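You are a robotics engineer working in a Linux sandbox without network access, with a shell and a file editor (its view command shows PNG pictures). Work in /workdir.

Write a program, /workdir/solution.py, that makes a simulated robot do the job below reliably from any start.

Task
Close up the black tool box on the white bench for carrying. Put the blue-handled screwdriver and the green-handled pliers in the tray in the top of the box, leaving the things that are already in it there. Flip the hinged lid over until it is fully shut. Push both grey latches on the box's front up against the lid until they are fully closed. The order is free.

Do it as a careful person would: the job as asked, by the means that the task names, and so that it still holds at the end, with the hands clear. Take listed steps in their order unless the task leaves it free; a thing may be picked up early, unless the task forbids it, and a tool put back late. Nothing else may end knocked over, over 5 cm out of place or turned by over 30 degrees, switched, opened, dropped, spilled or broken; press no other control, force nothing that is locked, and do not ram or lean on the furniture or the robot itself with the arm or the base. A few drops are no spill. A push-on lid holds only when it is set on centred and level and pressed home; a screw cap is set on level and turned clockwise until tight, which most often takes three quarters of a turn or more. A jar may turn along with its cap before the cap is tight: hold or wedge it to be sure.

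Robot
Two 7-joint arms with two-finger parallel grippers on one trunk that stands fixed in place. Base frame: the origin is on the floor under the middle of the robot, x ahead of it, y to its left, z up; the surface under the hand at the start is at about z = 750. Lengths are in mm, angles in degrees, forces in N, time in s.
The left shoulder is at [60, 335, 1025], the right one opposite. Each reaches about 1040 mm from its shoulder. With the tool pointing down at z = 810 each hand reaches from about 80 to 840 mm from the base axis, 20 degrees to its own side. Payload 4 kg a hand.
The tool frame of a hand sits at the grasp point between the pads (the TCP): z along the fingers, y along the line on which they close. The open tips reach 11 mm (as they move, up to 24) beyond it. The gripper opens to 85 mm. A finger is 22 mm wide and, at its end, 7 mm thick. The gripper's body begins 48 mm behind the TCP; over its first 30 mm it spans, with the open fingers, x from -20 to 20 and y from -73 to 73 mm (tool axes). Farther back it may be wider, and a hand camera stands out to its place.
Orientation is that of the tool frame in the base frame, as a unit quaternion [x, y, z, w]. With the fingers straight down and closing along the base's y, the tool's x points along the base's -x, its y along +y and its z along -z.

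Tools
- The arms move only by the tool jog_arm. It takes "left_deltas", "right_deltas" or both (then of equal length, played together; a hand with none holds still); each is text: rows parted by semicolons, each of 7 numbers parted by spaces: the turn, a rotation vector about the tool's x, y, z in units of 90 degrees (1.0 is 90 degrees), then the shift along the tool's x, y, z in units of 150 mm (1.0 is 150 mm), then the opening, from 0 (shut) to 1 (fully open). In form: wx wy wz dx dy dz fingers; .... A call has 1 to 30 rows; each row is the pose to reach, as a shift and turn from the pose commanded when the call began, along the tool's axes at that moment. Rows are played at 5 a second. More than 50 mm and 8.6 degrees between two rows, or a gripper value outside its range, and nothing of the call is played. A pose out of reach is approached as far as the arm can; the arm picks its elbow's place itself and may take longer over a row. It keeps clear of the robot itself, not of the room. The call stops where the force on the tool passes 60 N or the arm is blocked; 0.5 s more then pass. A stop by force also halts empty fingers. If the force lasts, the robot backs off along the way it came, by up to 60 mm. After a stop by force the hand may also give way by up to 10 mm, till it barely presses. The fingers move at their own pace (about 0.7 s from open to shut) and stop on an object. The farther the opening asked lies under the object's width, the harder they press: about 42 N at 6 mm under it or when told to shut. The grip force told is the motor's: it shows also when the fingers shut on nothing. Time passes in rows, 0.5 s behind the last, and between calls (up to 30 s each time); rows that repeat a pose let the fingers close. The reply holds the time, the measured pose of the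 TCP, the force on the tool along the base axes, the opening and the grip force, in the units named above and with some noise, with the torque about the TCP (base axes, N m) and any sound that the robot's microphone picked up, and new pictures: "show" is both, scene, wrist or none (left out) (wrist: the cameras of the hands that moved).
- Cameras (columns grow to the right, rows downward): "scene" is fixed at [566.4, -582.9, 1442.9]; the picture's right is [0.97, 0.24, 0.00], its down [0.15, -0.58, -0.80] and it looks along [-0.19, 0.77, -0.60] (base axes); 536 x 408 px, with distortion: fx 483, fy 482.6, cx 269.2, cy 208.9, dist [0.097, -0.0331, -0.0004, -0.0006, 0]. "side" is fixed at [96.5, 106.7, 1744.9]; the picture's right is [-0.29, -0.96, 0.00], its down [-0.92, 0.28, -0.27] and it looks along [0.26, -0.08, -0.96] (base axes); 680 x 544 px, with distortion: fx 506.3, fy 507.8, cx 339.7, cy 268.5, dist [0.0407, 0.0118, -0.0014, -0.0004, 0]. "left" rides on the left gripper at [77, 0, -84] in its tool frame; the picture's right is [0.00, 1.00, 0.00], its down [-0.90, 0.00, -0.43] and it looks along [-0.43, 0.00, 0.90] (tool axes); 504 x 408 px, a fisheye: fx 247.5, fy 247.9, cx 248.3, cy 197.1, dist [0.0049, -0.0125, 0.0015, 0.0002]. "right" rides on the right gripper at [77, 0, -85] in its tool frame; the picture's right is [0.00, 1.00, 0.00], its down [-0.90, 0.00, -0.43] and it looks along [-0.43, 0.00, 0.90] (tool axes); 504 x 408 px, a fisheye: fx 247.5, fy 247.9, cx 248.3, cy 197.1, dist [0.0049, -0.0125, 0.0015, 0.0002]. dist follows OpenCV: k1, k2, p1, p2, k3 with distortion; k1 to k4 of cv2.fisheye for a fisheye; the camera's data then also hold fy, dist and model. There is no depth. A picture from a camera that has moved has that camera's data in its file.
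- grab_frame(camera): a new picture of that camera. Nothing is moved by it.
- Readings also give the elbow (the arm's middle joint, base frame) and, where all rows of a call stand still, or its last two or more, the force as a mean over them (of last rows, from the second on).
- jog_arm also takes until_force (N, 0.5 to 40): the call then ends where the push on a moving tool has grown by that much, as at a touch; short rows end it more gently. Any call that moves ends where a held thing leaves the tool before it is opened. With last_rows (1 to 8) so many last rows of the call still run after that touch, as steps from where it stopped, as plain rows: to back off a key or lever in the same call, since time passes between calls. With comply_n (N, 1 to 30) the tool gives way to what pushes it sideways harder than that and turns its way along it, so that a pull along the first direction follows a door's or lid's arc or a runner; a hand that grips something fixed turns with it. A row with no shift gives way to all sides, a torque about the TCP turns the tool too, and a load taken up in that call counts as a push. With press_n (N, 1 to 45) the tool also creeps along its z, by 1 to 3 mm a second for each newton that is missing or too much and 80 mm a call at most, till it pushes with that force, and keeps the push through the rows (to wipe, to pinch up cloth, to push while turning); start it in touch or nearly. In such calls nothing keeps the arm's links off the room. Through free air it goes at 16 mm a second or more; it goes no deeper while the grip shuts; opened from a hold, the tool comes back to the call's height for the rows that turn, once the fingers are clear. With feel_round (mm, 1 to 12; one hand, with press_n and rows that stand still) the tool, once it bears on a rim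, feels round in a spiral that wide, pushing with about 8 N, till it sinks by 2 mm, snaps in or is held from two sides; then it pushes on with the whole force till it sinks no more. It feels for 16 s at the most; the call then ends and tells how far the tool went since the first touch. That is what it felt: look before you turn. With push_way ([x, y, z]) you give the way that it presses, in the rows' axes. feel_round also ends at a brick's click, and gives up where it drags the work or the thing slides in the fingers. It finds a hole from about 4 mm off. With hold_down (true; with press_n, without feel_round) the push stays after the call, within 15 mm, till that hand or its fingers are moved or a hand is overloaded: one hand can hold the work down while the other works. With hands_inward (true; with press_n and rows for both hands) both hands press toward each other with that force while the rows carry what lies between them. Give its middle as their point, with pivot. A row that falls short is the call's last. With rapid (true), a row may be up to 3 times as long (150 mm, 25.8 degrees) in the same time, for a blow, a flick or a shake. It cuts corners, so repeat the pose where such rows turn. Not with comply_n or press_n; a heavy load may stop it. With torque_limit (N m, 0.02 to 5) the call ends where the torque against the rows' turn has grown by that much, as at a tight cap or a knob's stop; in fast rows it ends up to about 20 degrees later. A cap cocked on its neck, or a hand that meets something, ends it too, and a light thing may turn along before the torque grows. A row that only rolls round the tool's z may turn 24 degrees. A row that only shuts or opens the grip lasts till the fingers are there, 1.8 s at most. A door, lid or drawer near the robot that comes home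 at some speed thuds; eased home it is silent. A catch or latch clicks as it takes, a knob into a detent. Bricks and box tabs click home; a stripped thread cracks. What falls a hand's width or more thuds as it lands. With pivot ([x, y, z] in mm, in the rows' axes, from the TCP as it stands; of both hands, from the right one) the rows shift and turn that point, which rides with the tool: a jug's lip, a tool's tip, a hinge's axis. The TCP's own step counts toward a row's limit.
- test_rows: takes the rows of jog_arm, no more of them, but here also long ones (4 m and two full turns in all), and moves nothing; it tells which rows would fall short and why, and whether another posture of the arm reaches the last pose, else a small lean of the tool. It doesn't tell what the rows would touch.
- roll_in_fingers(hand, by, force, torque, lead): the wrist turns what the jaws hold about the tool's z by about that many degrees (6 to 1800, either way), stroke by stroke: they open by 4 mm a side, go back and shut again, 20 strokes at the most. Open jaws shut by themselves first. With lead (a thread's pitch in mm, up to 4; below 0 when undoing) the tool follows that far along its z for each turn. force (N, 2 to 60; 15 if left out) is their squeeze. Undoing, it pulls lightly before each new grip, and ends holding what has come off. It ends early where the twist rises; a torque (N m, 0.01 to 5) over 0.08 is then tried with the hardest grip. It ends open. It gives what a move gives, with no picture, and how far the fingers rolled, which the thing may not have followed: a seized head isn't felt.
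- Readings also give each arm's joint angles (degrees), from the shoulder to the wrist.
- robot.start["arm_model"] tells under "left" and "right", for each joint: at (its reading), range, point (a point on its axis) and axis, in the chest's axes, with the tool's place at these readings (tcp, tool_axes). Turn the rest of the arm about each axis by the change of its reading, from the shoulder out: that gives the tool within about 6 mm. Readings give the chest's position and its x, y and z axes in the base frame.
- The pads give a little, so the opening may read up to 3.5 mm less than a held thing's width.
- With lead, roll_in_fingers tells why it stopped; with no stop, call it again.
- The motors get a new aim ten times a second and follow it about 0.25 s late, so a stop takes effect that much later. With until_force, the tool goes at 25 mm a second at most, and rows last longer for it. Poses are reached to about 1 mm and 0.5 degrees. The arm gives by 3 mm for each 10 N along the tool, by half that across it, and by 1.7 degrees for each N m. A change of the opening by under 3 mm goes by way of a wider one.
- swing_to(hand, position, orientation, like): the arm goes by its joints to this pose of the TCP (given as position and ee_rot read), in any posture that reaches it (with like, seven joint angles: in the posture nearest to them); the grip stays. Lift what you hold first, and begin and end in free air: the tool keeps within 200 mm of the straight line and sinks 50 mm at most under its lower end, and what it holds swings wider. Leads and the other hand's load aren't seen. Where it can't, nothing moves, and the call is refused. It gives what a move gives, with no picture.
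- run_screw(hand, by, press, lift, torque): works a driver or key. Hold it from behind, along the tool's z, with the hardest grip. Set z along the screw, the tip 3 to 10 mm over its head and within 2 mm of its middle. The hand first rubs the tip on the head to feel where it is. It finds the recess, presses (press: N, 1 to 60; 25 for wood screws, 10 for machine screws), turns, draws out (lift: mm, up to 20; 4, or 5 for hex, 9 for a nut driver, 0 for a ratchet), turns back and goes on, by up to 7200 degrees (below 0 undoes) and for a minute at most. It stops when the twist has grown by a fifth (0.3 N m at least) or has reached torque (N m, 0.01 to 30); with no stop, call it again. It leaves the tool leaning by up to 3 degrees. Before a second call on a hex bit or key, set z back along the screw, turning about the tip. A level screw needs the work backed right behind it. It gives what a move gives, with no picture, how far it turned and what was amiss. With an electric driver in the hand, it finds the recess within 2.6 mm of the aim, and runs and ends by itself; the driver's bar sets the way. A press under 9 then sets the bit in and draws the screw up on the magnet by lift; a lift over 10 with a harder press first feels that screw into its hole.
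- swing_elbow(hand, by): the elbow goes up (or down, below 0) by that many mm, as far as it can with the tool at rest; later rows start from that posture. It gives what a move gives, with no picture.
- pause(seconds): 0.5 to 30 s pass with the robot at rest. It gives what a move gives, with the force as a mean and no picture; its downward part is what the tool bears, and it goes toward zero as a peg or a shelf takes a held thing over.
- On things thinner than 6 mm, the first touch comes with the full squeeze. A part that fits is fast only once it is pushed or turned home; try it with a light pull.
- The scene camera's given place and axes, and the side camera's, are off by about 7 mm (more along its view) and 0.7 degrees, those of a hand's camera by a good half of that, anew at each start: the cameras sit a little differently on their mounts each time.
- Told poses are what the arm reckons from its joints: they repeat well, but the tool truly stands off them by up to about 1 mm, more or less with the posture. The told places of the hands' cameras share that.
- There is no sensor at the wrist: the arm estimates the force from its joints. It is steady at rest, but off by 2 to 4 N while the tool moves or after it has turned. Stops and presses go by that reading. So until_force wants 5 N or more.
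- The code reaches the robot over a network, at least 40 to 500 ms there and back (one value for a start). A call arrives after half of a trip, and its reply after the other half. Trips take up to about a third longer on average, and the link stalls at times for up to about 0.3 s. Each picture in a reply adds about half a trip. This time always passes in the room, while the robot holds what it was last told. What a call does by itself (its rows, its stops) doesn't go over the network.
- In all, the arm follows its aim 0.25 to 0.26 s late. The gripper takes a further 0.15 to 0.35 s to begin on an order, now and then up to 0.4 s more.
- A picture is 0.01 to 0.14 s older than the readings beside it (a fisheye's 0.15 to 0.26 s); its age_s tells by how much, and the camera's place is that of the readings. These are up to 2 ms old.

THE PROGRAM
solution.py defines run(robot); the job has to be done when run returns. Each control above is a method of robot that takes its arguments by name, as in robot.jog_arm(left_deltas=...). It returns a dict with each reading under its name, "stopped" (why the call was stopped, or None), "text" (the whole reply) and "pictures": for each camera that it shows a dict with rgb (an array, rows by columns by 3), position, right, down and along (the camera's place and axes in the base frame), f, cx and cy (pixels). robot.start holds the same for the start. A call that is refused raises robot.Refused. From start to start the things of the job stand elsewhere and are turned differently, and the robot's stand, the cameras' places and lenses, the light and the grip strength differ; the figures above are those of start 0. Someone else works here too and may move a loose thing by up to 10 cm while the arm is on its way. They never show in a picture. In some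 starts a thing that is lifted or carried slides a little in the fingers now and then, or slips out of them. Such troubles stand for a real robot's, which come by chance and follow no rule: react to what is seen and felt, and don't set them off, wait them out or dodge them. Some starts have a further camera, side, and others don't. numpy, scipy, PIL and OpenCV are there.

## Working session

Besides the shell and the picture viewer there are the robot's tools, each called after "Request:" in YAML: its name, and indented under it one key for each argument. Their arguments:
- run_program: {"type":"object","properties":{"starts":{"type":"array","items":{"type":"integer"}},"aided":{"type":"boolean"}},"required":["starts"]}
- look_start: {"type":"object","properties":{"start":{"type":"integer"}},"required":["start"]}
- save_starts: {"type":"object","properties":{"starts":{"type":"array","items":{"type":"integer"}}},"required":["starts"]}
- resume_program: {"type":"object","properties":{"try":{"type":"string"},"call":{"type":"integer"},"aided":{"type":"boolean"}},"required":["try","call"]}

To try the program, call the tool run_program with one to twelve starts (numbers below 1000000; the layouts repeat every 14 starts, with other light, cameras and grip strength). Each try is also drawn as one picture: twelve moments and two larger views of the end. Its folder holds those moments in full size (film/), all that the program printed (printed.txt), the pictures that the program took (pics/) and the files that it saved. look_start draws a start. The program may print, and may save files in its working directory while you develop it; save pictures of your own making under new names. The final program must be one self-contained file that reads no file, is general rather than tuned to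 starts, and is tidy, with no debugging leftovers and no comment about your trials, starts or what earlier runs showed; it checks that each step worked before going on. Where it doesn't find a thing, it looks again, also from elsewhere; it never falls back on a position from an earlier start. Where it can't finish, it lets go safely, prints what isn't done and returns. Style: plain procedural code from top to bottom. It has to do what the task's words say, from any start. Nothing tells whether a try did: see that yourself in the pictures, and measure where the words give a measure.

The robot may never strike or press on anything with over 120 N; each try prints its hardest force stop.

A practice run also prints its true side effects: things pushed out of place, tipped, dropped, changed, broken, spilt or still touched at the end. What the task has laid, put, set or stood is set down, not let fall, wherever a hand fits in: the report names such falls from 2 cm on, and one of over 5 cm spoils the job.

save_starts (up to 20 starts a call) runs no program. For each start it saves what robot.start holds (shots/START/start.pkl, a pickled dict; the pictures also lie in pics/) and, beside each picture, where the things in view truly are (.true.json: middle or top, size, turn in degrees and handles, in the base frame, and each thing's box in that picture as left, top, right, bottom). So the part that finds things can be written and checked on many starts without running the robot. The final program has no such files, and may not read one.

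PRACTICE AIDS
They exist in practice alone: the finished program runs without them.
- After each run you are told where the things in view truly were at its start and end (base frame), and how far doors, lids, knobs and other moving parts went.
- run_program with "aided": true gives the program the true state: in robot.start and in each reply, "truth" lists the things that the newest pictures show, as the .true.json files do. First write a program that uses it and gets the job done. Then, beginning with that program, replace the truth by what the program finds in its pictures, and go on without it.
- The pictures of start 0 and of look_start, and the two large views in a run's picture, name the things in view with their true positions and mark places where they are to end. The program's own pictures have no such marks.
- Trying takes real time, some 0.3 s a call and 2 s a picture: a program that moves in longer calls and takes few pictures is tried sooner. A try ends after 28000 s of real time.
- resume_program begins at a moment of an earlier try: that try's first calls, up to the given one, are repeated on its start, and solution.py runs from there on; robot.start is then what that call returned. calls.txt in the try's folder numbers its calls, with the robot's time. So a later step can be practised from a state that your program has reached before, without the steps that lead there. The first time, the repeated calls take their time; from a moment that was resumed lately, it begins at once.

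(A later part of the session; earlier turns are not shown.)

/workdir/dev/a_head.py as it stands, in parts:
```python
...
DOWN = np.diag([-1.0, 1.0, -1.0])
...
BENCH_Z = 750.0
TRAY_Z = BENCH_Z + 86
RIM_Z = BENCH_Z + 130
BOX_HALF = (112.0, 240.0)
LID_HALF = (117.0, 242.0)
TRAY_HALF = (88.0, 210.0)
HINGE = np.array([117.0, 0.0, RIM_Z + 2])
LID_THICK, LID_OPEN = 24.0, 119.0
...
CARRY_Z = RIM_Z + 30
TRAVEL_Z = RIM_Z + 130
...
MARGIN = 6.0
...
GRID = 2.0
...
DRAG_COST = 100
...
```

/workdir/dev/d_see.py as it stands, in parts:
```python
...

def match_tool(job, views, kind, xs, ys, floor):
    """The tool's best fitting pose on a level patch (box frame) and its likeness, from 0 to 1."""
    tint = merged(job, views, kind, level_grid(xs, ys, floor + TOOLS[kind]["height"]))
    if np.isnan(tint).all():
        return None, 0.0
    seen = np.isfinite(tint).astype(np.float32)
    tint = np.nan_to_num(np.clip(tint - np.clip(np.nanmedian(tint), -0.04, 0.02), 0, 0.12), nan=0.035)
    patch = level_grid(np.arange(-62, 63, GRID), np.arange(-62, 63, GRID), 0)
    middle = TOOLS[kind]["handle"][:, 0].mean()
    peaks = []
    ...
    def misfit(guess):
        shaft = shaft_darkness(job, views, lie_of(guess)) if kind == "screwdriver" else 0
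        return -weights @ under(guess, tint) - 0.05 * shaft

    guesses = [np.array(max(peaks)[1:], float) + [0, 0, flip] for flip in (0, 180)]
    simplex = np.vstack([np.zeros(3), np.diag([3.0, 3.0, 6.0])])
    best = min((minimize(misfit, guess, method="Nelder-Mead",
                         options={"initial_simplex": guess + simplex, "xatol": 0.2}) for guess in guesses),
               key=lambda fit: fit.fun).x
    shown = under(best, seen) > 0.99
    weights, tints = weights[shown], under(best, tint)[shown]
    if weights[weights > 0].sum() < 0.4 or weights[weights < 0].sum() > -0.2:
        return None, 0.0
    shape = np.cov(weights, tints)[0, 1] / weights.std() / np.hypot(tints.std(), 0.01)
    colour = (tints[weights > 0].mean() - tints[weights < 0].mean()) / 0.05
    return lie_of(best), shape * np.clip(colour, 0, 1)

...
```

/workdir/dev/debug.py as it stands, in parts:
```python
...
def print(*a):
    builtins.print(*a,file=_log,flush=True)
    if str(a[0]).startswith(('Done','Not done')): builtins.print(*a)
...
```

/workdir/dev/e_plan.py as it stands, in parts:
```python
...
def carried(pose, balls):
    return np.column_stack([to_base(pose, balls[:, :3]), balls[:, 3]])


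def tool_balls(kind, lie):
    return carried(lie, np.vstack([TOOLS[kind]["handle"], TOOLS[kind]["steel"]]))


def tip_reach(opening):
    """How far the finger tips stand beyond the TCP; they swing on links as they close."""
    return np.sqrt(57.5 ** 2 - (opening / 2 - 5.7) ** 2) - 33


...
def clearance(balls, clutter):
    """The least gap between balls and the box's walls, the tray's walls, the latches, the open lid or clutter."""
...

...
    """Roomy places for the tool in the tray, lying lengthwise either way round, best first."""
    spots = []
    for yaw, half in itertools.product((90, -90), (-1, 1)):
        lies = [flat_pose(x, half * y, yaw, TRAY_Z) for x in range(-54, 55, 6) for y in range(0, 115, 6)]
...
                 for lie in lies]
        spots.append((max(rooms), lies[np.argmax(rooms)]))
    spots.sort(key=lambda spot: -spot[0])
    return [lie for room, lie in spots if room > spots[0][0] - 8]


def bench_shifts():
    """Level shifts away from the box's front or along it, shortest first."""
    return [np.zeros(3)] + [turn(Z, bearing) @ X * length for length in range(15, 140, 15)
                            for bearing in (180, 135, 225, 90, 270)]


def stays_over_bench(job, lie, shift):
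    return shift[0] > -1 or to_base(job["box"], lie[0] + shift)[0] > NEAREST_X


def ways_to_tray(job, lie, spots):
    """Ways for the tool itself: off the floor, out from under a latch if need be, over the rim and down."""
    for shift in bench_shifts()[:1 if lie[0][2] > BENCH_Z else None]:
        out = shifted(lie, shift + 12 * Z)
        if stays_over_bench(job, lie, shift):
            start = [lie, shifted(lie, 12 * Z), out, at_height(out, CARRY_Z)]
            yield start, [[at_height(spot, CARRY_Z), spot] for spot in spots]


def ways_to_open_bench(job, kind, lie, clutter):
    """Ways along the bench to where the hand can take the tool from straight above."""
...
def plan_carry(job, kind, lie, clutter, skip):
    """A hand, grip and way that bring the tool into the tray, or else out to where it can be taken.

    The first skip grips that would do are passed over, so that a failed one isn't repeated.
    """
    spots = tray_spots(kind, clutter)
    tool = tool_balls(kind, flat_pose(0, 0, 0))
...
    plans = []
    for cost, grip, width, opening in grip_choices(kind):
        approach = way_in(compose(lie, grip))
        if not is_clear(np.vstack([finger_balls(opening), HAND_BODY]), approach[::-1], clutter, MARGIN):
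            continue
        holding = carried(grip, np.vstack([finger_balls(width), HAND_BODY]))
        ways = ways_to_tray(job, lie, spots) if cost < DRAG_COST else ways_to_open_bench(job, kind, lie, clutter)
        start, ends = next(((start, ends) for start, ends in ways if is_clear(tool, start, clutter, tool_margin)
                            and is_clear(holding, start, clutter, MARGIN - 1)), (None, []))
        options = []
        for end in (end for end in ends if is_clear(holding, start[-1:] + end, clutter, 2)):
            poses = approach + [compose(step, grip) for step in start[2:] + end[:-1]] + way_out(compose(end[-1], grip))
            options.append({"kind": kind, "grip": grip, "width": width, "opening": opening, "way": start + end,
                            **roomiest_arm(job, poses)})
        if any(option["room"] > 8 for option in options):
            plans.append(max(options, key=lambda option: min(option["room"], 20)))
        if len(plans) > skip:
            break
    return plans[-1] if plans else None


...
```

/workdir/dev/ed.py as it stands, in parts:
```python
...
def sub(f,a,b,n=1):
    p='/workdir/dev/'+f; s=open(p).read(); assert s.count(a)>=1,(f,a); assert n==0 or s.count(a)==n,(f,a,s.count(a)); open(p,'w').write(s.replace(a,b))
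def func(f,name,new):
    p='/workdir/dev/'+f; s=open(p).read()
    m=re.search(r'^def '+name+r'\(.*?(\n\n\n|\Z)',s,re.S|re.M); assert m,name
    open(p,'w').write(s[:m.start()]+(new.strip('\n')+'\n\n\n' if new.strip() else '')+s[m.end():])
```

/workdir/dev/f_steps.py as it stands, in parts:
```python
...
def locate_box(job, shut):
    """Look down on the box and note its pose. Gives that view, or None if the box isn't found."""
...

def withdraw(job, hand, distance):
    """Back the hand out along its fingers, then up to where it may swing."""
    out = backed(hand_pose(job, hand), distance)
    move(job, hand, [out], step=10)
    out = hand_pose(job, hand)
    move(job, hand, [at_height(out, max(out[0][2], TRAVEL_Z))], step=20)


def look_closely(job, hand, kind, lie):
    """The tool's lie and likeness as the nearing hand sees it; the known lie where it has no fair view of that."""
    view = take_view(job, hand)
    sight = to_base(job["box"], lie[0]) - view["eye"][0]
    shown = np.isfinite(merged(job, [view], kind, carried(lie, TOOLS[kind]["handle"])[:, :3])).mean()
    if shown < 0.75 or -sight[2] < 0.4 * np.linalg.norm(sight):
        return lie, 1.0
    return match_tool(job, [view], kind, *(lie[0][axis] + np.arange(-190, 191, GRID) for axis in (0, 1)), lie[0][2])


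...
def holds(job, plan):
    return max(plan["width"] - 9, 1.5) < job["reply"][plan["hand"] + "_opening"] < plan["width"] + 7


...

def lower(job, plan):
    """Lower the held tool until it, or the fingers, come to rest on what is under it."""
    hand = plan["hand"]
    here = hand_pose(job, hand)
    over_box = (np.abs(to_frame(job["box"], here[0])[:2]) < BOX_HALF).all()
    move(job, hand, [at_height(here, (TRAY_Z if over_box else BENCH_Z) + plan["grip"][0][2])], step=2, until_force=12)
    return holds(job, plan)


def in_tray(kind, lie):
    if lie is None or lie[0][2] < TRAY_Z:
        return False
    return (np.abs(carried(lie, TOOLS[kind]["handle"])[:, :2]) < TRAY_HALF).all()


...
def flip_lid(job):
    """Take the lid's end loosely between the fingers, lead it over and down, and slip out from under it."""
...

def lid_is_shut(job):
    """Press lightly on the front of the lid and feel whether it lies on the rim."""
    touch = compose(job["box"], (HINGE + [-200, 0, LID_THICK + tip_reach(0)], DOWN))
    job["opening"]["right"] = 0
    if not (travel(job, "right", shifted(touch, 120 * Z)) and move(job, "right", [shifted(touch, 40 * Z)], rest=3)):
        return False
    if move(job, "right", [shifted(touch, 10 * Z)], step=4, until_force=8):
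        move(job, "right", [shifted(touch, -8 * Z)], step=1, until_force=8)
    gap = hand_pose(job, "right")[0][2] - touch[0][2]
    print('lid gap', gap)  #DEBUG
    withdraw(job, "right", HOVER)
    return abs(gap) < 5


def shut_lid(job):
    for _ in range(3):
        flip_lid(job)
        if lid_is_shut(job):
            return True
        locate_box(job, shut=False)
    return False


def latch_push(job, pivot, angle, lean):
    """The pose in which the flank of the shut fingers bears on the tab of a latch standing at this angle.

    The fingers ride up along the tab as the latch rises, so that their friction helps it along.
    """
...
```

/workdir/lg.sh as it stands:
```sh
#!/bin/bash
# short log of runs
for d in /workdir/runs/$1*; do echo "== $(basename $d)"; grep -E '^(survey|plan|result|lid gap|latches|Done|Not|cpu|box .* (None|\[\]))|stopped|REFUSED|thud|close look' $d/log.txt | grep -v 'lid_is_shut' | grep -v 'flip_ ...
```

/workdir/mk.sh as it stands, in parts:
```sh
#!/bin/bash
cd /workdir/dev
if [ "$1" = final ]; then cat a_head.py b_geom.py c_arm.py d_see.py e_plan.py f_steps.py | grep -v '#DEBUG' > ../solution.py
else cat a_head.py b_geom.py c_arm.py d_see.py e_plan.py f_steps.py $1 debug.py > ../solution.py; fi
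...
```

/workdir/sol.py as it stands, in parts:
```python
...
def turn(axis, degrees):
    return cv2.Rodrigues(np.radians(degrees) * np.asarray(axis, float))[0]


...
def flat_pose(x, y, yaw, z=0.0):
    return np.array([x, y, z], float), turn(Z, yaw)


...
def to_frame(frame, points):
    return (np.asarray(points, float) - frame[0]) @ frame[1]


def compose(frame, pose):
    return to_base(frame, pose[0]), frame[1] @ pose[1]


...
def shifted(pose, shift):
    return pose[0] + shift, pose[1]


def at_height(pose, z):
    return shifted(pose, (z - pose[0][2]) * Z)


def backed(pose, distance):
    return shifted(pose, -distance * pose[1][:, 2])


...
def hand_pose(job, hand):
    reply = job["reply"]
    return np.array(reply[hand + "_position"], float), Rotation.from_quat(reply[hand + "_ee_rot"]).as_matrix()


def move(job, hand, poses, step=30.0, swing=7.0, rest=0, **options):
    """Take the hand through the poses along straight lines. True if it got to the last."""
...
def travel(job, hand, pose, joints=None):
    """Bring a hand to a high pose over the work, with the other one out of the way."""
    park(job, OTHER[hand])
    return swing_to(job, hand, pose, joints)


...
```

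View /workdir/pics/a.png

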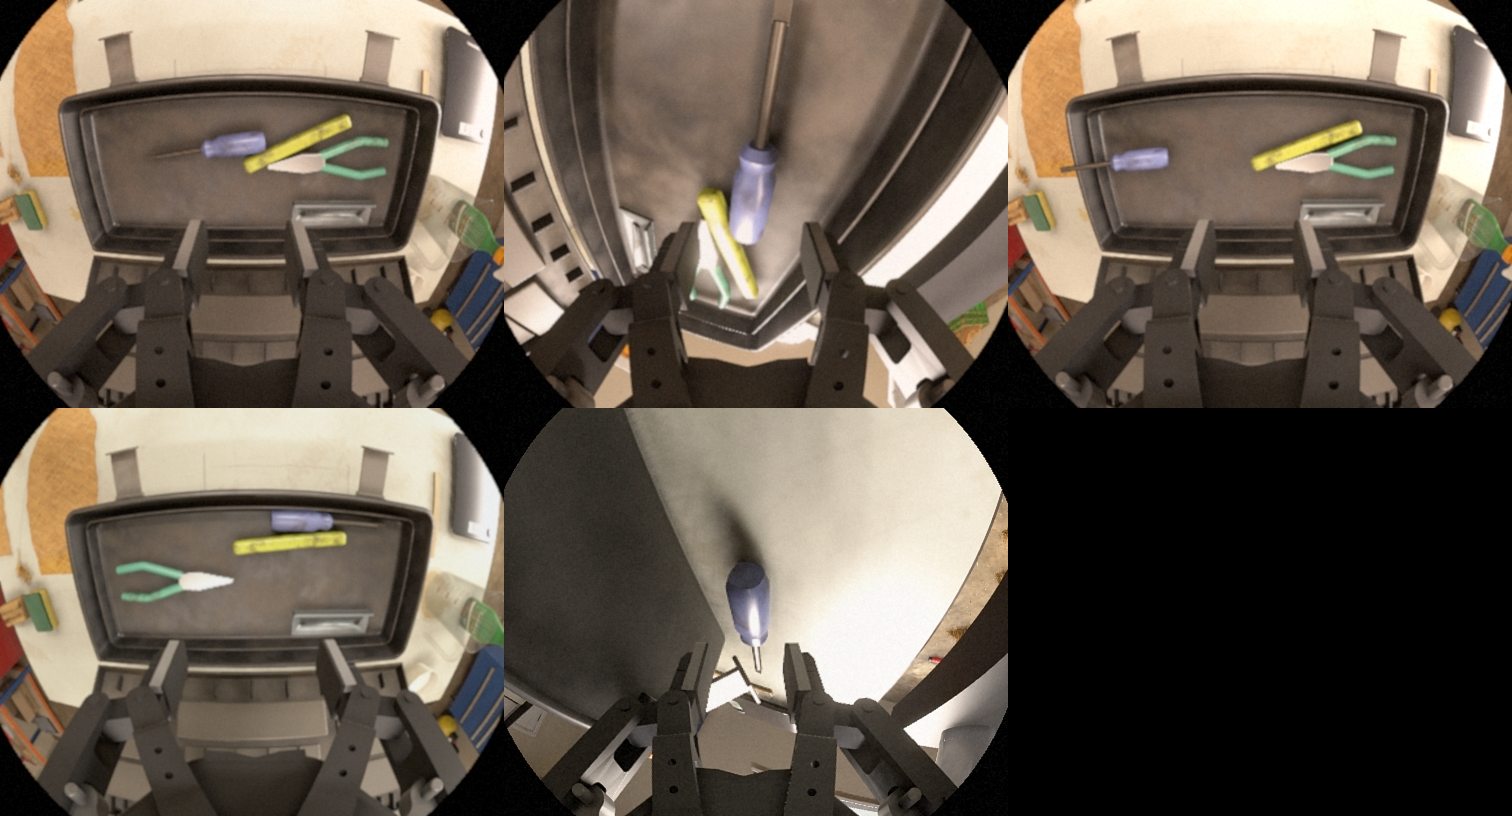

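```bash
cd /workdir/dev && cat > /tmp/e.py <<'E'
import sys; sys.path.insert(0,'/workdir/dev')
from ed import *
sub('d_see.py','''def match_tool(job, views, kind, xs, ys, floor):
    """The tool's best fitting pose on a level patch (box frame) and its likeness, from 0 to 1."""''','''def match_tool(job, views, kind, xs, ys, floor, heading=Z):
    """The tool's best fitting pose on a level patch (box frame) and its likeness, from 0 to 1.

    Where it isn't plain which end is which, the tip is taken to point along the heading, if that is level.
    """''')
sub('d_see.py','key=lambda fit: fit.fun).x','key=lambda fit: fit.fun - 0.02 * heading @ turn(Z, fit.x[2]) @ X).x')
sub('f_steps.py','''    return match_tool(job, [view], kind, *(lie[0][axis] + np.arange(-190, 191, GRID) for axis in (0, 1)), lie[0][2])''','''    xs, ys = (lie[0][axis] + np.arange(-190, 191, GRID) for axis in (0, 1))
    return match_tool(job, [view], kind, xs, ys, lie[0][2], lie[1][:, 0])''')
func('f_steps.py','in_tray','''
def in_tray(kind, lie):
    return lie is not None and lie[0][2] > BENCH_Z and (np.abs(tool_balls(kind, lie)[:, :2]) < TRAY_HALF).all()
''')
sub('a_head.py','TRAY_HALF = (88.0, 210.0)','TRAY_HALF = (98.0, 218.0)')
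func('f_steps.py','lower','''
def lower(job, plan):
    """Lower the held tool until it, or the fingers, come to rest. True if that is on the bench or the tray's floor."""
    hand = plan["hand"]
    here = hand_pose(job, hand)
    over_box = (np.abs(to_frame(job["box"], here[0])[:2]) < BOX_HALF).all()
    height = (TRAY_Z if over_box else BENCH_Z) + plan["grip"][0][2]
    move(job, hand, [at_height(here, height)], step=2, until_force=12)
    return holds(job, plan) and hand_pose(job, hand)[0][2] < height + 10
''')
func('e_plan.py','tray_spots','''
def tray_spots(kind, clutter):
    """Roomy places for the tool, lengthwise in the tray, best first.

    The screwdriver's handle keeps to the middle part, where the shaft fits whichever way it points.
    """
    spots = []
    for yaw, half in itertools.product((90, -90), (-1, 1)):
        farthest = 48 if kind == "screwdriver" and yaw * half < 0 else 114
        lies = [flat_pose(x, half * y, yaw, TRAY_Z) for x in range(-54, 55, 6) for y in range(0, farthest + 1, 6)]
        rooms = [min(clearance(tool_balls(kind, lie), clutter), 25) + abs(lie[0][1]) / 100 - abs(lie[0][0]) / 20
                 for lie in lies]
        spots.append((max(rooms), lies[np.argmax(rooms)]))
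    spots.sort(key=lambda spot: -spot[0])
    return [lie for room, lie in spots if room > spots[0][0] - 8]
''')
func('e_plan.py','ways_to_tray','''
def ways_to_tray(job, lie, spots):
    """Ways for the tool itself: off the floor, out from under a latch if need be, over the rim and down."""
    shifts, height = (bench_shifts(), CARRY_Z) if lie[0][2] < TRAY_Z else ([np.zeros(3)], RIM_Z + 2)
    for shift in shifts:
        out = shifted(lie, shift + 12 * Z)
        if stays_over_bench(job, lie, shift):
            start = [lie, shifted(lie, 12 * Z), out, at_height(out, height)]
            yield start, [[at_height(spot, height), spot] for spot in spots]
''')
sub('e_plan.py','''    tool_margin = min(MARGIN, clearance(carried(lie, tool), clutter) - 1) if lie[0][2] < TRAY_Z else -np.inf
''','''    on_bench = lie[0][2] < TRAY_Z
    margin = MARGIN if on_bench else 2
    tool_margin = min(MARGIN, clearance(carried(lie, tool), clutter) - 1) if on_bench else -np.inf
''')
sub('e_plan.py','approach[::-1], clutter, MARGIN)','approach[::-1], clutter, margin)')
sub('e_plan.py','clutter, MARGIN - 1)','clutter, margin - 1)')
sub('e_plan.py','''        ways = ways_to_tray(job, lie, spots) if cost < DRAG_COST else ways_to_open_bench(job, kind, lie, clutter)
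''','''        drag = on_bench and cost >= DRAG_COST
        ways = ways_to_open_bench(job, kind, lie, clutter) if drag else ways_to_tray(job, lie, spots)
''')
func('f_steps.py','lid_is_shut','''
def lid_gap(job):
    """Press lightly on the front of the lid: how far over its shut height it is felt, or None if it isn't there."""
    touch = compose(job["box"], (HINGE + [-200, 0, LID_THICK + tip_reach(0)], DOWN))
    job["opening"]["right"] = 0
    if not (travel(job, "right", shifted(touch, 120 * Z)) and move(job, "right", [shifted(touch, 50 * Z)], rest=3)):
        return None
    if move(job, "right", [shifted(touch, 10 * Z)], step=4, until_force=10):
        move(job, "right", [shifted(touch, -9 * Z)], step=1, until_force=10)
    gap = hand_pose(job, "right")[0][2] - touch[0][2]
    print('lid gap', gap)  #DEBUG
    withdraw(job, "right", 20)
    return gap if gap > -6 else None
''')
func('f_steps.py','shut_lid','''
def shut_lid(job):
    """Flip the lid over, again if the fingers missed it. True if it is then felt lying on the rim."""
    for _ in range(3):
        flip_lid(job)
        gap = lid_gap(job)
        if gap is not None and gap > 5:
            gap = lid_gap(job)
        if gap is not None:
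            return gap <= 5
        locate_box(job, shut=False)
    return False
''')
func('f_steps.py','withdraw','''
def withdraw(job, hand, distance):
    """Back the hand out along its fingers, then up to where it may swing."""
    move(job, hand, [backed(hand_pose(job, hand), distance)], step=10)
    if hand_pose(job, hand)[0][2] < TRAVEL_Z:
        move(job, hand, [at_height(hand_pose(job, hand), TRAVEL_Z)], step=20)
''')
E
python /tmp/e.py && cd .. && sed -i 's/lid_is_shut/lid_gap</' lg.sh && ./mk.sh && python dev/off6.py | cut -c1-150
```

```text
0 plie [-179. -144.] left [28.  2. 28.] lean -15 tilt -6  52 [-45.   0.  12.] [   0. -102.  836.] [ 44.   9.  -2. 106.  -6.  50.  42.] 0.8s
0 scre [-240.  116.] right [-34.   0.  27.] lean -15 tilt 0  51 [-21.  21.  12.] [ 48. -42. 836.] [ 54.  51. -23.  38.   6. 103. 130.] 1.3s
1 plie [-233. -119.] left [17.  0. 27.] lean 15 tilt 0 flip 52 [ 0.  0. 12.] [ -6. 102. 836.] [ 72.  31.   5.  74.  13.  73. -81.] 0.8s
1 scre [-239.  268.] right [-34.   0.  27.] lean -15 tilt 0  51 [ 0.  0. 12.] [   0. -108.  836.] [ 70.  39.   4.  58.   7.  71. -41.] 1.0s
2 plie [-233.  -79.] left [22.  0. 26.] lean 0 tilt 0  52 [ 0.  0. 12.] [   0. -102.  836.] [ 59.  19.  -0.  90.   0.  71. -48.] 0.7s
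2 scre [-223.  236.] right [-38.   0.  26.] lean 0 tilt 0  51 [ 0.  0. 12.] [ 54. -42. 836.] [  65.   46.    1.   43.   -1.   91. -148.] 0.5s
3 plie [-241. -120.] left [22.  0. 26.] lean 0 tilt 0  40 [ 0.  0. 12.] [ 12.   6. 836.] [ 57.  35.   1.  65.  -0.  80. 100.] 0.8s
3 scre [-187.  184.] right [-38.  -3.  29.] lean 0 tilt 12  51 [ 0.  0. 12.] [ -36. -114.  836.] [66. 47.  5. 42.  9. 90.  3.] 0.6s
4 plie [-224.   18.] right [22.  0. 26.] lean 0 tilt 0  52 [ 0.  0. 12.] [ -6. 102. 836.] [ 54.  12.  -0. 100.   0.  68.  38.] 0.8s
4 scre [-145.  177.] left [63.  0. 25.] lean -45 tilt 0  20 [-74.  74.   5.] [-219.  251.  750.] [-74.  28. -60. 112. -20.  69. 116.] 1.3s
4 scre [-219.  251.] right [-38.   0.  26.] lean 0 tilt 0  51 [ 0.  0. 12.] [ 30. -48. 836.] [  67.   37.    1.   60.   -0.   83. -159.] 0.4s
5 plie [-215. -107.] right [22.  0. 26.] lean 0 tilt 0 flip 52 [-45.   0.  12.] [   0. -102.  836.] [  0.  15. -46. 101.  12.  69.  72.] 0.9s
5 scre [-233.  159.] left [-20.   0.  27.] lean -30 tilt 0  51 [ 0.  0. 12.] [  0. 108. 836.] [  71.   14.    9.  105.   26.   75. -124.] 1.1s
6 plie [-283.   13.] right [22.  0. 26.] lean 0 tilt 0  52 [ 0.  0. 12.] [   0. -102.  836.] [ 54.  12.  -0.  99.   0.  68. -18.] 0.8s
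6 scre [-215.  189.] left [-30.   0.  27.] lean -30 tilt 0  51 [-11.  11.  12.] [  0. 108. 836.] [-65.   8. -67. 119. -27.  55.  94.] 0.5s
7 plie [-245.  -60.] right [22.  0. 26.] lean 0 tilt 0  52 [ 0.  0. 12.] [   0. -102.  836.] [ 51.  13.  -0.  99.   0.  68. -51.] 0.7s
7 scre [-254.   80.] left [-38.   0.  26.] lean 0 tilt 0  51 [ 0.  0. 12.] [  0. 108. 836.] [ -0.   7. -51. 109.   6.  67. 120.] 0.6s
8 plie [-248. -102.] left [22.  0. 26.] lean 0 tilt 0  40 [ 0.  0. 12.] [ -6. 102. 836.] [  60.   34.    1.   65.   -0.   80. -141.] 0.8s
8 scre [-214.  181.] right [-46.   0.  27.] lean 30 tilt 0 flip 51 [-11. -11.  12.] [ 30. -48. 836.] [ 27.  18. -12. 101. -29.  48.  72.] 0.7s
9 plie [-232. -117.] left [22.  0. 26.] lean 0 tilt 0 flip 52 [-30.   0.  12.] [ -6. 102. 836.] [ 36.  29. -39.  82.  18.  76. 151.] 0.8s
9 scre [-218.   44.] right [-38.   0.  26.] lean 0 tilt 0  51 [ 0.  0. 12.] [   0. -108.  836.] [ 61.  22.   0.  86.  -0.  72. 115.] 0.4s
10 plie [-215. -124.] left [27.  0. 27.] lean -15 tilt 0  52 [-21.  21.  12.] [   0. -102.  836.] [ 72.  32.   5.  72.  12.  73. -79.] 0.8s
10 scre [-237.   40.] left [-38.   0.  26.] lean 0 tilt 0  51 [ 0.  0. 12.] [  0. 108. 836.] [48. 23.  0. 84. -0. 73. 29.] 0.6s
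11 plie [-207. -114.] left [11.  0. 26.] lean 30 tilt 0 flip 52 [-15.   0.  12.] [ -6. 102. 836.] [-17.  15. -61. 113. -14.  40.  58.] 0.8s
11 scre [-234.   44.] left [-38.   0.  26.] lean 0 tilt 0 flip 51 [ 0.  0. 12.] [   0. -108.  836.] [ 18.  11. -24. 102.   5.  68. 151.] 0.4s
12 plie [-244. -124.] left [22.  0. 26.] lean 0 tilt 0 flip 52 [-30.   0.  12.] [ -6. 102. 836.] [ 57.  28.   0.  76.  -0.  76. 120.] 0.9s
12 scre [-249.  216.] left [-38.   0.  26.] lean 0 tilt 0  51 [ 0.  0. 12.] [   0. -108.  836.] [ 57.   5.  51. 110.  -4.  67. -46.] 0.5s
13 plie [-234.  -68.] left [22.  0. 26.] lean 0 tilt 0  52 [ 0.  0. 12.] [   0. -102.  836.] [ 59.  20.   0.  89.  -0.  71. -82.] 0.6s
13 scre [-208.  143.] right [-38.   0.  26.] lean 0 tilt 0  51 [-21. -21.  12.] [ 48. -42. 836.] [ 65.  35.   1.  64.  -0.  81. 112.] 0.5s
```

Request:
run_program:
  starts: [108,109,110,111,105,106]

```text
start 108: the program ran to its end; ended at 249 s after 98 calls; force stops 0; side effects: none; picture: runs/010_start108/film.png
truly, at the start (base frame, mm): blue screwdriver middle [362.0, 20.0, 762.0], turned 103.0 degrees; tool box tray top [602.0, -20.0, 836.0], turned 90.0 degrees; green pliers middle [384.0, -144.0, 756.0], turned -172.0 degrees; tool box lid middle [790.0, -20.0, 975.0], turned to 119.0 degrees (shut 0.0, open 119.0); left tool box latch middle [450.0, -170.0, 860.0], turned to 75.4 degrees (shut 0.0, open 165.0); right tool box latch middle [450.0, 130.0, 860.0], turned to 75.4 degrees (shut 0.0, open 165.0); marking crayon middle [544.0, 29.0, 843.0], turned 96.0 degrees; steel bracket middle [668.0, 100.0, 844.0], turned 90.0 degrees; tool tray middle [602.0, -20.0, 847.0], turned 90.0 degrees; open tool box middle [600.0, -20.0, 815.0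], turned 90.0 degrees; wooden stirring stick middle [460.0, 335.0, 753.0], turned 2.0 degrees; measuring jug middle [635.0, 390.0, 822.0], turned -30.0 degrees
truly, at the end (base frame, mm): blue screwdriver middle [597.0, 84.0, 848.0], turned 90.0 degrees; tool box tray top [602.0, -20.0, 836.0], turned 90.0 degrees; green pliers middle [598.0, -126.0, 842.0], turned 90.0 degrees; tool box lid middle [600.0, -20.0, 902.0], turned to -0.0 degrees (shut 0.0, open 119.0); left tool box latch middle [484.0, -170.0, 885.0], turned to 0.0 degrees (shut 0.0, open 165.0); right tool box latch middle [483.0, 130.0, 885.0], turned to 0.1 degrees (shut 0.0, open 165.0); water spray trigger middle [629.0, 520.0, 930.0], turned to -0.0 degrees (shut 0.0, open 20.0); kitchen scale middle [380.0, 460.0, 759.0], turned 90.0 degrees; kitchen scale tare button middle [466.0, 515.0, 769.0], slid to -0.0 (shut 0.0, open 2.0); pale coir ply middle [365.0, -379.0, 752.0], its own corners [[196.0, -315.0, 752.0], [199.0, -414.0, 752.0], [532.0, -476.0, 752.0], [537.0, -293.0, 752.0]], 100% lying open; long coir sheet middle [375.0, -379.0, 751.0], its own corners [[176.0, -314.0, 751.0], [178.0, -414.0, 751.0], [572.0, -476.0, 751.0], [579.0, -296.0, 751.0]], 100% lying open; measuring jug middle [635.0, 390.0, 822.0], turned -30.0 degrees; wooden stirring stick middle [460.0, 335.0, 753.0], turned 2.0 degrees
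truly, parts that move: tool box lid turns from 0 (shut) to 119 (open) degrees: 119 at the start, -0 to 119 on the way, -0 at the end; left tool box latch turns from 0 (shut) to 165 (open) degrees: 75.4 at the start, 0 to 75.9 on the way, 0 at the end; right tool box latch turns from 0 (shut) to 165 (open) degrees: 75.4 at the start, 0.1 to 76.1 on the way, 0.1 at the end; water spray trigger turns from 0 (shut) to 20 (open) degrees: -0 at the start, -0 to -0 on the way, -0 at the end; kitchen scale tare button slides from 0 (shut) to 2 (open) mm: -0 at the start, -0 to -0 on the way, -0 at the end
Done: both tools are in the tray, the lid is shut and both latches are closed.

start 109: the program ran to its end; ended at 255 s after 98 calls; force stops 0; side effects: none; picture: runs/010_start109/film.png
truly, at the start (base frame, mm): blue screwdriver middle [304.0, 113.0, 762.0], turned 165.0 degrees; tool box tray top [540.0, 69.0, 836.0], turned 90.0 degrees; green pliers middle [331.0, -45.0, 756.0], turned -89.0 degrees; tool box lid middle [728.0, 69.0, 975.0], turned to 119.0 degrees (shut 0.0, open 119.0); left tool box latch middle [388.0, -81.0, 860.0], turned to 75.4 degrees (shut 0.0, open 165.0); right tool box latch middle [388.0, 219.0, 860.0], turned to 75.4 degrees (shut 0.0, open 165.0); marking crayon middle [482.0, 118.0, 843.0], turned 96.0 degrees; steel bracket middle [606.0, 189.0, 844.0], turned 90.0 degrees; tool tray middle [540.0, 69.0, 847.0], turned 90.0 degrees; long coir sheet middle [375.0, -329.0, 751.0], its own corners [[176.0, -264.0, 751.0], [178.0, -364.0, 751.0], [572.0, -426.0, 751.0], [579.0, -246.0, 751.0]], 100% lying open; pale coir ply middle [365.0, -329.0, 752.0], its own corners [[196.0, -265.0, 752.0], [199.0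, -364.0, 752.0], [532.0, -426.0, 752.0], [537.0, -243.0, 752.0]], 100% lying open; open tool box middle [538.0, 69.0, 815.0], turned 90.0 degrees; wooden stirring stick middle [460.0, 385.0, 753.0], turned 2.0 degrees
truly, at the end (base frame, mm): blue screwdriver middle [536.0, 174.0, 848.0], turned 90.0 degrees; tool box tray top [541.0, 69.0, 836.0], turned 90.0 degrees; green pliers middle [551.0, -40.0, 842.0], turned -89.0 degrees; tool box lid middle [538.0, 69.0, 902.0], turned to -0.0 degrees (shut 0.0, open 119.0); left tool box latch middle [422.0, -81.0, 885.0], turned to -0.0 degrees (shut 0.0, open 165.0); right tool box latch middle [421.0, 219.0, 885.0], turned to 0.1 degrees (shut 0.0, open 165.0); kitchen scale middle [380.0, 510.0, 759.0], turned 90.0 degrees; wooden stirring stick middle [460.0, 385.0, 753.0], turned 2.0 degrees; measuring jug middle [635.0, 440.0, 822.0], turned -30.0 degrees; pale coir ply middle [365.0, -329.0, 752.0], its own corners [[196.0, -265.0, 752.0], [199.0, -364.0, 752.0], [532.0, -426.0, 752.0], [537.0, -243.0, 752.0]], 100% lying open; long coir sheet middle [375.0, -329.0, 751.0], its own corners [[176.0, -264.0, 751.0], [178.0, -364.0, 751.0], [572.0, -426.0, 751.0], [579.0, -246.0, 751.0]], 100% lying open
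truly, parts that move: tool box lid turns from 0 (shut) to 119 (open) degrees: 119 at the start, -0 to 119 on the way, -0 at the end; left tool box latch turns from 0 (shut) to 165 (open) degrees: 75.4 at the start, -0 to 76 on the way, -0 at the end; right tool box latch turns from 0 (shut) to 165 (open) degrees: 75.4 at the start, 0.1 to 76.1 on the way, 0.1 at the end; water spray trigger turns from 0 (shut) to 20 (open) degrees: -0 at the start, -0 to -0 on the way, -0 at the end; kitchen scale tare button slides from 0 (shut) to 2 (open) mm: -0 at the start, -0 to -0 on the way, -0 at the end
Done: both tools are in the tray, the lid is shut and both latches are closed.

start 110: the program ran to its end; ended at 262 s after 98 calls; force stops 0; side effects: none; picture: runs/010_start110/film.png
truly, at the start (base frame, mm): blue screwdriver middle [350.0, 246.0, 762.0], turned -138.0 degrees; tool box tray top [601.0, 30.0, 836.0], turned 90.0 degrees; green pliers middle [355.0, -94.0, 756.0], turned -177.0 degrees; tool box lid middle [789.0, 30.0, 975.0], turned to 119.0 degrees (shut 0.0, open 119.0); left tool box latch middle [449.0, -120.0, 860.0], turned to 75.4 degrees (shut 0.0, open 165.0); right tool box latch middle [449.0, 180.0, 860.0], turned to 75.4 degrees (shut 0.0, open 165.0); marking crayon middle [543.0, 79.0, 843.0], turned 96.0 degrees
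truly, at the end (base frame, mm): blue screwdriver middle [598.0, -79.0, 848.0], turned -90.0 degrees; tool box tray top [601.0, 30.0, 836.0], turned 90.0 degrees; green pliers middle [591.0, 133.0, 842.0], turned -90.0 degrees; tool box lid middle [599.0, 30.0, 902.0], turned to -0.0 degrees (shut 0.0, open 119.0); left tool box latch middle [483.0, -120.0, 885.0], turned to 0.0 degrees (shut 0.0, open 165.0); right tool box latch middle [482.0, 180.0, 885.0], turned to 0.1 degrees (shut 0.0, open 165.0); water spray trigger middle [629.0, 570.0, 930.0], turned to -0.0 degrees (shut 0.0, open 20.0); kitchen scale middle [380.0, 510.0, 759.0], turned 90.0 degrees; wooden stirring stick middle [460.0, 385.0, 753.0], turned 2.0 degrees; measuring jug middle [635.0, 440.0, 822.0], turned -30.0 degrees; pale coir ply middle [365.0, -329.0, 752.0], its own corners [[196.0, -265.0, 752.0], [199.0, -364.0, 752.0], [532.0, -426.0, 752.0], [537.0, -243.0, 752.0]], 100% lying open; long coir sheet middle [375.0, -329.0, 751.0], its own corners [[176.0, -264.0, 751.0], [178.0, -364.0, 751.0], [572.0, -426.0, 751.0], [579.0, -246.0, 751.0]], 100% lying open; kitchen scale tare button middle [466.0, 565.0, 769.0], slid to -0.0 (shut 0.0, open 2.0)
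truly, parts that move: tool box lid turns from 0 (shut) to 119 (open) degrees: 119 at the start, -0 to 119 on the way, -0 at the end; left tool box latch turns from 0 (shut) to 165 (open) degrees: 75.4 at the start, 0 to 75.9 on the way, 0 at the end; right tool box latch turns from 0 (shut) to 165 (open) degrees: 75.4 at the start, 0.1 to 76 on the way, 0.1 at the end; water spray trigger turns from 0 (shut) to 20 (open) degrees: -0 at the start, -0 to -0 on the way, -0 at the end; kitchen scale tare button slides from 0 (shut) to 2 (open) mm: -0 at the start, -0 to -0 on the way, -0 at the end
Done: both tools are in the tray, the lid is shut and both latches are closed.

start 111: the program ran to its end; ended at 243 s after 96 calls; force stops 0; side effects: none; picture: runs/010_start111/film.png
truly, at the start (base frame, mm): blue screwdriver middle [330.0, 168.0, 762.0], turned -3.0 degrees; tool box tray top [540.0, 25.0, 836.0], turned 90.0 degrees; green pliers middle [304.0, -43.0, 756.0], turned -157.0 degrees; tool box lid middle [728.0, 25.0, 975.0], turned to 119.0 degrees (shut 0.0, open 119.0); left tool box latch middle [388.0, -125.0, 860.0], turned to 75.4 degrees (shut 0.0, open 165.0); right tool box latch middle [388.0, 175.0, 860.0], turned to 75.4 degrees (shut 0.0, open 165.0); marking crayon middle [482.0, 74.0, 843.0], turned 96.0 degrees; tool tray middle [540.0, 25.0, 847.0], turned 90.0 degrees; steel bracket middle [606.0, 145.0, 844.0], turned 90.0 degrees; wooden stirring stick middle [460.0, 335.0, 753.0], turned 2.0 degrees; open tool box middle [538.0, 25.0, 815.0], turned 90.0 degrees; water spray trigger middle [629.0, 520.0, 930.0], turned to -0.0 degrees (shut 0.0, open 20.0); measuring jug middle [635.0, 390.0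, 822.0], turned -30.0 degrees; kitchen scale middle [380.0, 460.0, 759.0], turned 90.0 degrees
truly, at the end (base frame, mm): blue screwdriver middle [586.0, -18.0, 848.0], turned -90.0 degrees; tool box tray top [540.0, 25.0, 836.0], turned 90.0 degrees; green pliers middle [538.0, -82.0, 842.0], turned 90.0 degrees; tool box lid middle [538.0, 25.0, 902.0], turned to -0.0 degrees (shut 0.0, open 119.0); left tool box latch middle [422.0, -125.0, 885.0], turned to 0.0 degrees (shut 0.0, open 165.0); right tool box latch middle [422.0, 175.0, 885.0], turned to -0.0 degrees (shut 0.0, open 165.0); kitchen scale middle [380.0, 460.0, 759.0], turned 90.0 degrees; kitchen scale tare button middle [466.0, 515.0, 769.0], slid to -0.0 (shut 0.0, open 2.0); pale coir ply middle [365.0, -379.0, 752.0], its own corners [[196.0, -315.0, 752.0], [199.0, -414.0, 752.0], [532.0, -476.0, 752.0], [537.0, -293.0, 752.0]], 100% lying open; long coir sheet middle [375.0, -379.0, 751.0], its own corners [[176.0, -314.0, 751.0], [178.0, -414.0, 751.0], [572.0, -476.0, 751.0], [579.0, -296.0, 751.0]], 100% lying open; measuring jug middle [635.0, 390.0, 822.0], turned -30.0 degrees; wooden stirring stick middle [460.0, 335.0, 753.0], turned 2.0 degrees
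truly, parts that move: tool box lid turns from 0 (shut) to 119 (open) degrees: 119 at the start, -0 to 119 on the way, -0 at the end; left tool box latch turns from 0 (shut) to 165 (open) degrees: 75.4 at the start, 0 to 75.8 on the way, 0 at the end; right tool box latch turns from 0 (shut) to 165 (open) degrees: 75.4 at the start, -0 to 76 on the way, -0 at the end; water spray trigger turns from 0 (shut) to 20 (open) degrees: -0 at the start, -0 to -0 on the way, -0 at the end; kitchen scale tare button slides from 0 (shut) to 2 (open) mm: -0 at the start, -0 to -0 on the way, -0 at the end
Done: both tools are in the tray, the lid is shut and both latches are closed.

start 105: the program ran to its end; ended at 256 s after 96 calls; force stops 0; side effects: none; picture: runs/010_start105/film.png
truly, at the start (base frame, mm): blue screwdriver middle [314.0, 110.0, 762.0], turned 8.0 degrees; tool box tray top [570.0, 30.0, 836.0], turned 90.0 degrees; green pliers middle [323.0, -30.0, 756.0], turned 180.0 degrees; tool box lid middle [758.0, 30.0, 975.0], turned to 119.0 degrees (shut 0.0, open 119.0); left tool box latch middle [418.0, -120.0, 860.0], turned to 75.4 degrees (shut 0.0, open 165.0); right tool box latch middle [418.0, 180.0, 860.0], turned to 75.4 degrees (shut 0.0, open 165.0); marking crayon middle [512.0, 79.0, 843.0], turned 96.0 degrees; steel bracket middle [636.0, 150.0, 844.0], turned 90.0 degrees; tool tray middle [570.0, 30.0, 847.0], turned 90.0 degrees
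truly, at the end (base frame, mm): blue screwdriver middle [569.0, 139.0, 848.0], turned 89.0 degrees; tool box tray top [570.0, 30.0, 836.0], turned 90.0 degrees; green pliers middle [570.0, -74.0, 842.0], turned 90.0 degrees; tool box lid middle [568.0, 30.0, 902.0], turned to -0.0 degrees (shut 0.0, open 119.0); left tool box latch middle [452.0, -120.0, 885.0], turned to -0.0 degrees (shut 0.0, open 165.0); right tool box latch middle [451.0, 180.0, 885.0], turned to 0.1 degrees (shut 0.0, open 165.0); water spray trigger middle [629.0, 570.0, 930.0], turned to -0.0 degrees (shut 0.0, open 20.0); kitchen scale middle [380.0, 510.0, 759.0], turned 90.0 degrees; wooden stirring stick middle [460.0, 385.0, 753.0], turned 2.0 degrees; measuring jug middle [635.0, 440.0, 822.0], turned -30.0 degrees; pale coir ply middle [365.0, -329.0, 752.0], its own corners [[196.0, -265.0, 752.0], [199.0, -364.0, 752.0], [532.0, -426.0, 752.0], [537.0, -243.0, 752.0]], 100% lying open; long coir sheet middle [375.0, -329.0, 751.0], its own corners [[176.0, -264.0, 751.0], [178.0, -364.0, 751.0], [572.0, -426.0, 751.0], [579.0, -246.0, 751.0]], 100% lying open; kitchen scale tare button middle [466.0, 565.0, 769.0], slid to -0.0 (shut 0.0, open 2.0)
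truly, parts that move: tool box lid turns from 0 (shut) to 119 (open) degrees: 119 at the start, -0 to 119 on the way, -0 at the end; left tool box latch turns from 0 (shut) to 165 (open) degrees: 75.4 at the start, -0 to 75.9 on the way, -0 at the end; right tool box latch turns from 0 (shut) to 165 (open) degrees: 75.4 at the start, 0.1 to 76.1 on the way, 0.1 at the end; water spray trigger turns from 0 (shut) to 20 (open) degrees: -0 at the start, -0 to -0 on the way, -0 at the end; kitchen scale tare button slides from 0 (shut) to 2 (open) mm: -0 at the start, -0 to -0 on the way, -0 at the end
Done: both tools are in the tray, the lid is shut and both latches are closed.

start 106: the program ran to its end; ended at 302 s after 105 calls; force stops 0; side effects: none; picture: runs/010_start106/film.png
truly, at the start (base frame, mm): blue screwdriver middle [372.0, 161.0, 762.0], turned 93.0 degrees; tool box tray top [588.0, -20.0, 836.0], turned 90.0 degrees; green pliers middle [338.0, -123.0, 756.0], turned -98.0 degrees; tool box lid middle [776.0, -20.0, 975.0], turned to 119.0 degrees (shut 0.0, open 119.0); left tool box latch middle [436.0, -170.0, 860.0], turned to 75.4 degrees (shut 0.0, open 165.0); right tool box latch middle [436.0, 130.0, 860.0], turned to 75.4 degrees (shut 0.0, open 165.0); marking crayon middle [530.0, 29.0, 843.0], turned 96.0 degrees; tool tray middle [588.0, -20.0, 847.0], turned 90.0 degrees; steel bracket middle [654.0, 100.0, 844.0], turned 90.0 degrees; open tool box middle [586.0, -20.0, 815.0], turned 90.0 degrees; wooden stirring stick middle [460.0, 335.0, 753.0], turned 2.0 degrees; measuring jug middle [635.0, 390.0, 822.0], turned -30.0 degrees; long coir sheet middle [375.0, -379.0, 751.0], its own corners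 [[176.0, -314.0, 751.0], [178.0, -414.0, 751.0], [572.0, -476.0, 751.0], [579.0, -296.0, 751.0]], 100% lying open; pale coir ply middle [365.0, -379.0, 752.0], its own corners [[196.0, -315.0, 752.0], [199.0, -414.0, 752.0], [532.0, -476.0, 752.0], [537.0, -293.0, 752.0]], 100% lying open; water spray trigger middle [629.0, 520.0, 930.0], turned to -0.0 degrees (shut 0.0, open 20.0); tiny coir wisp middle [216.0, -298.0, 754.0]
truly, at the end (base frame, mm): blue screwdriver middle [583.0, 82.0, 848.0], turned 90.0 degrees; tool box tray top [588.0, -20.0, 836.0], turned 90.0 degrees; green pliers middle [583.0, -130.0, 842.0], turned 90.0 degrees; tool box lid middle [586.0, -20.0, 902.0], turned to -0.0 degrees (shut 0.0, open 119.0); left tool box latch middle [470.0, -170.0, 885.0], turned to 0.0 degrees (shut 0.0, open 165.0); right tool box latch middle [469.0, 130.0, 885.0], turned to 0.1 degrees (shut 0.0, open 165.0); water spray trigger middle [629.0, 520.0, 930.0], turned to -0.0 degrees (shut 0.0, open 20.0); kitchen scale middle [380.0, 460.0, 759.0], turned 90.0 degrees; kitchen scale tare button middle [466.0, 515.0, 769.0], slid to -0.0 (shut 0.0, open 2.0); pale coir ply middle [365.0, -379.0, 752.0], its own corners [[196.0, -315.0, 752.0], [199.0, -414.0, 752.0], [532.0, -476.0, 752.0], [537.0, -293.0, 752.0]], 100% lying open; long coir sheet middle [375.0, -379.0, 751.0], its own corners [[176.0, -314.0, 751.0], [178.0, -414.0, 751.0], [572.0, -476.0, 751.0], [579.0, -296.0, 751.0]], 100% lying open; measuring jug middle [635.0, 390.0, 822.0], turned -30.0 degrees; wooden stirring stick middle [460.0, 335.0, 753.0], turned 2.0 degrees
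truly, parts that move: tool box lid turns from 0 (shut) to 119 (open) degrees: 119 at the start, -0 to 119 on the way, -0 at the end; left tool box latch turns from 0 (shut) to 165 (open) degrees: 75.4 at the start, 0 to 75.9 on the way, 0 at the end; right tool box latch turns from 0 (shut) to 165 (open) degrees: 75.4 at the start, 0.1 to 76.1 on the way, 0.1 at the end; water spray trigger turns from 0 (shut) to 20 (open) degrees: -0 at the start, -0 to -0 on the way, -0 at the end; kitchen scale tare button slides from 0 (shut) to 2 (open) mm: -0 at the start, -0 to -0 on the way, -0 at the end
Done: both tools are in the tray, the lid is shut and both latches are closed.
```

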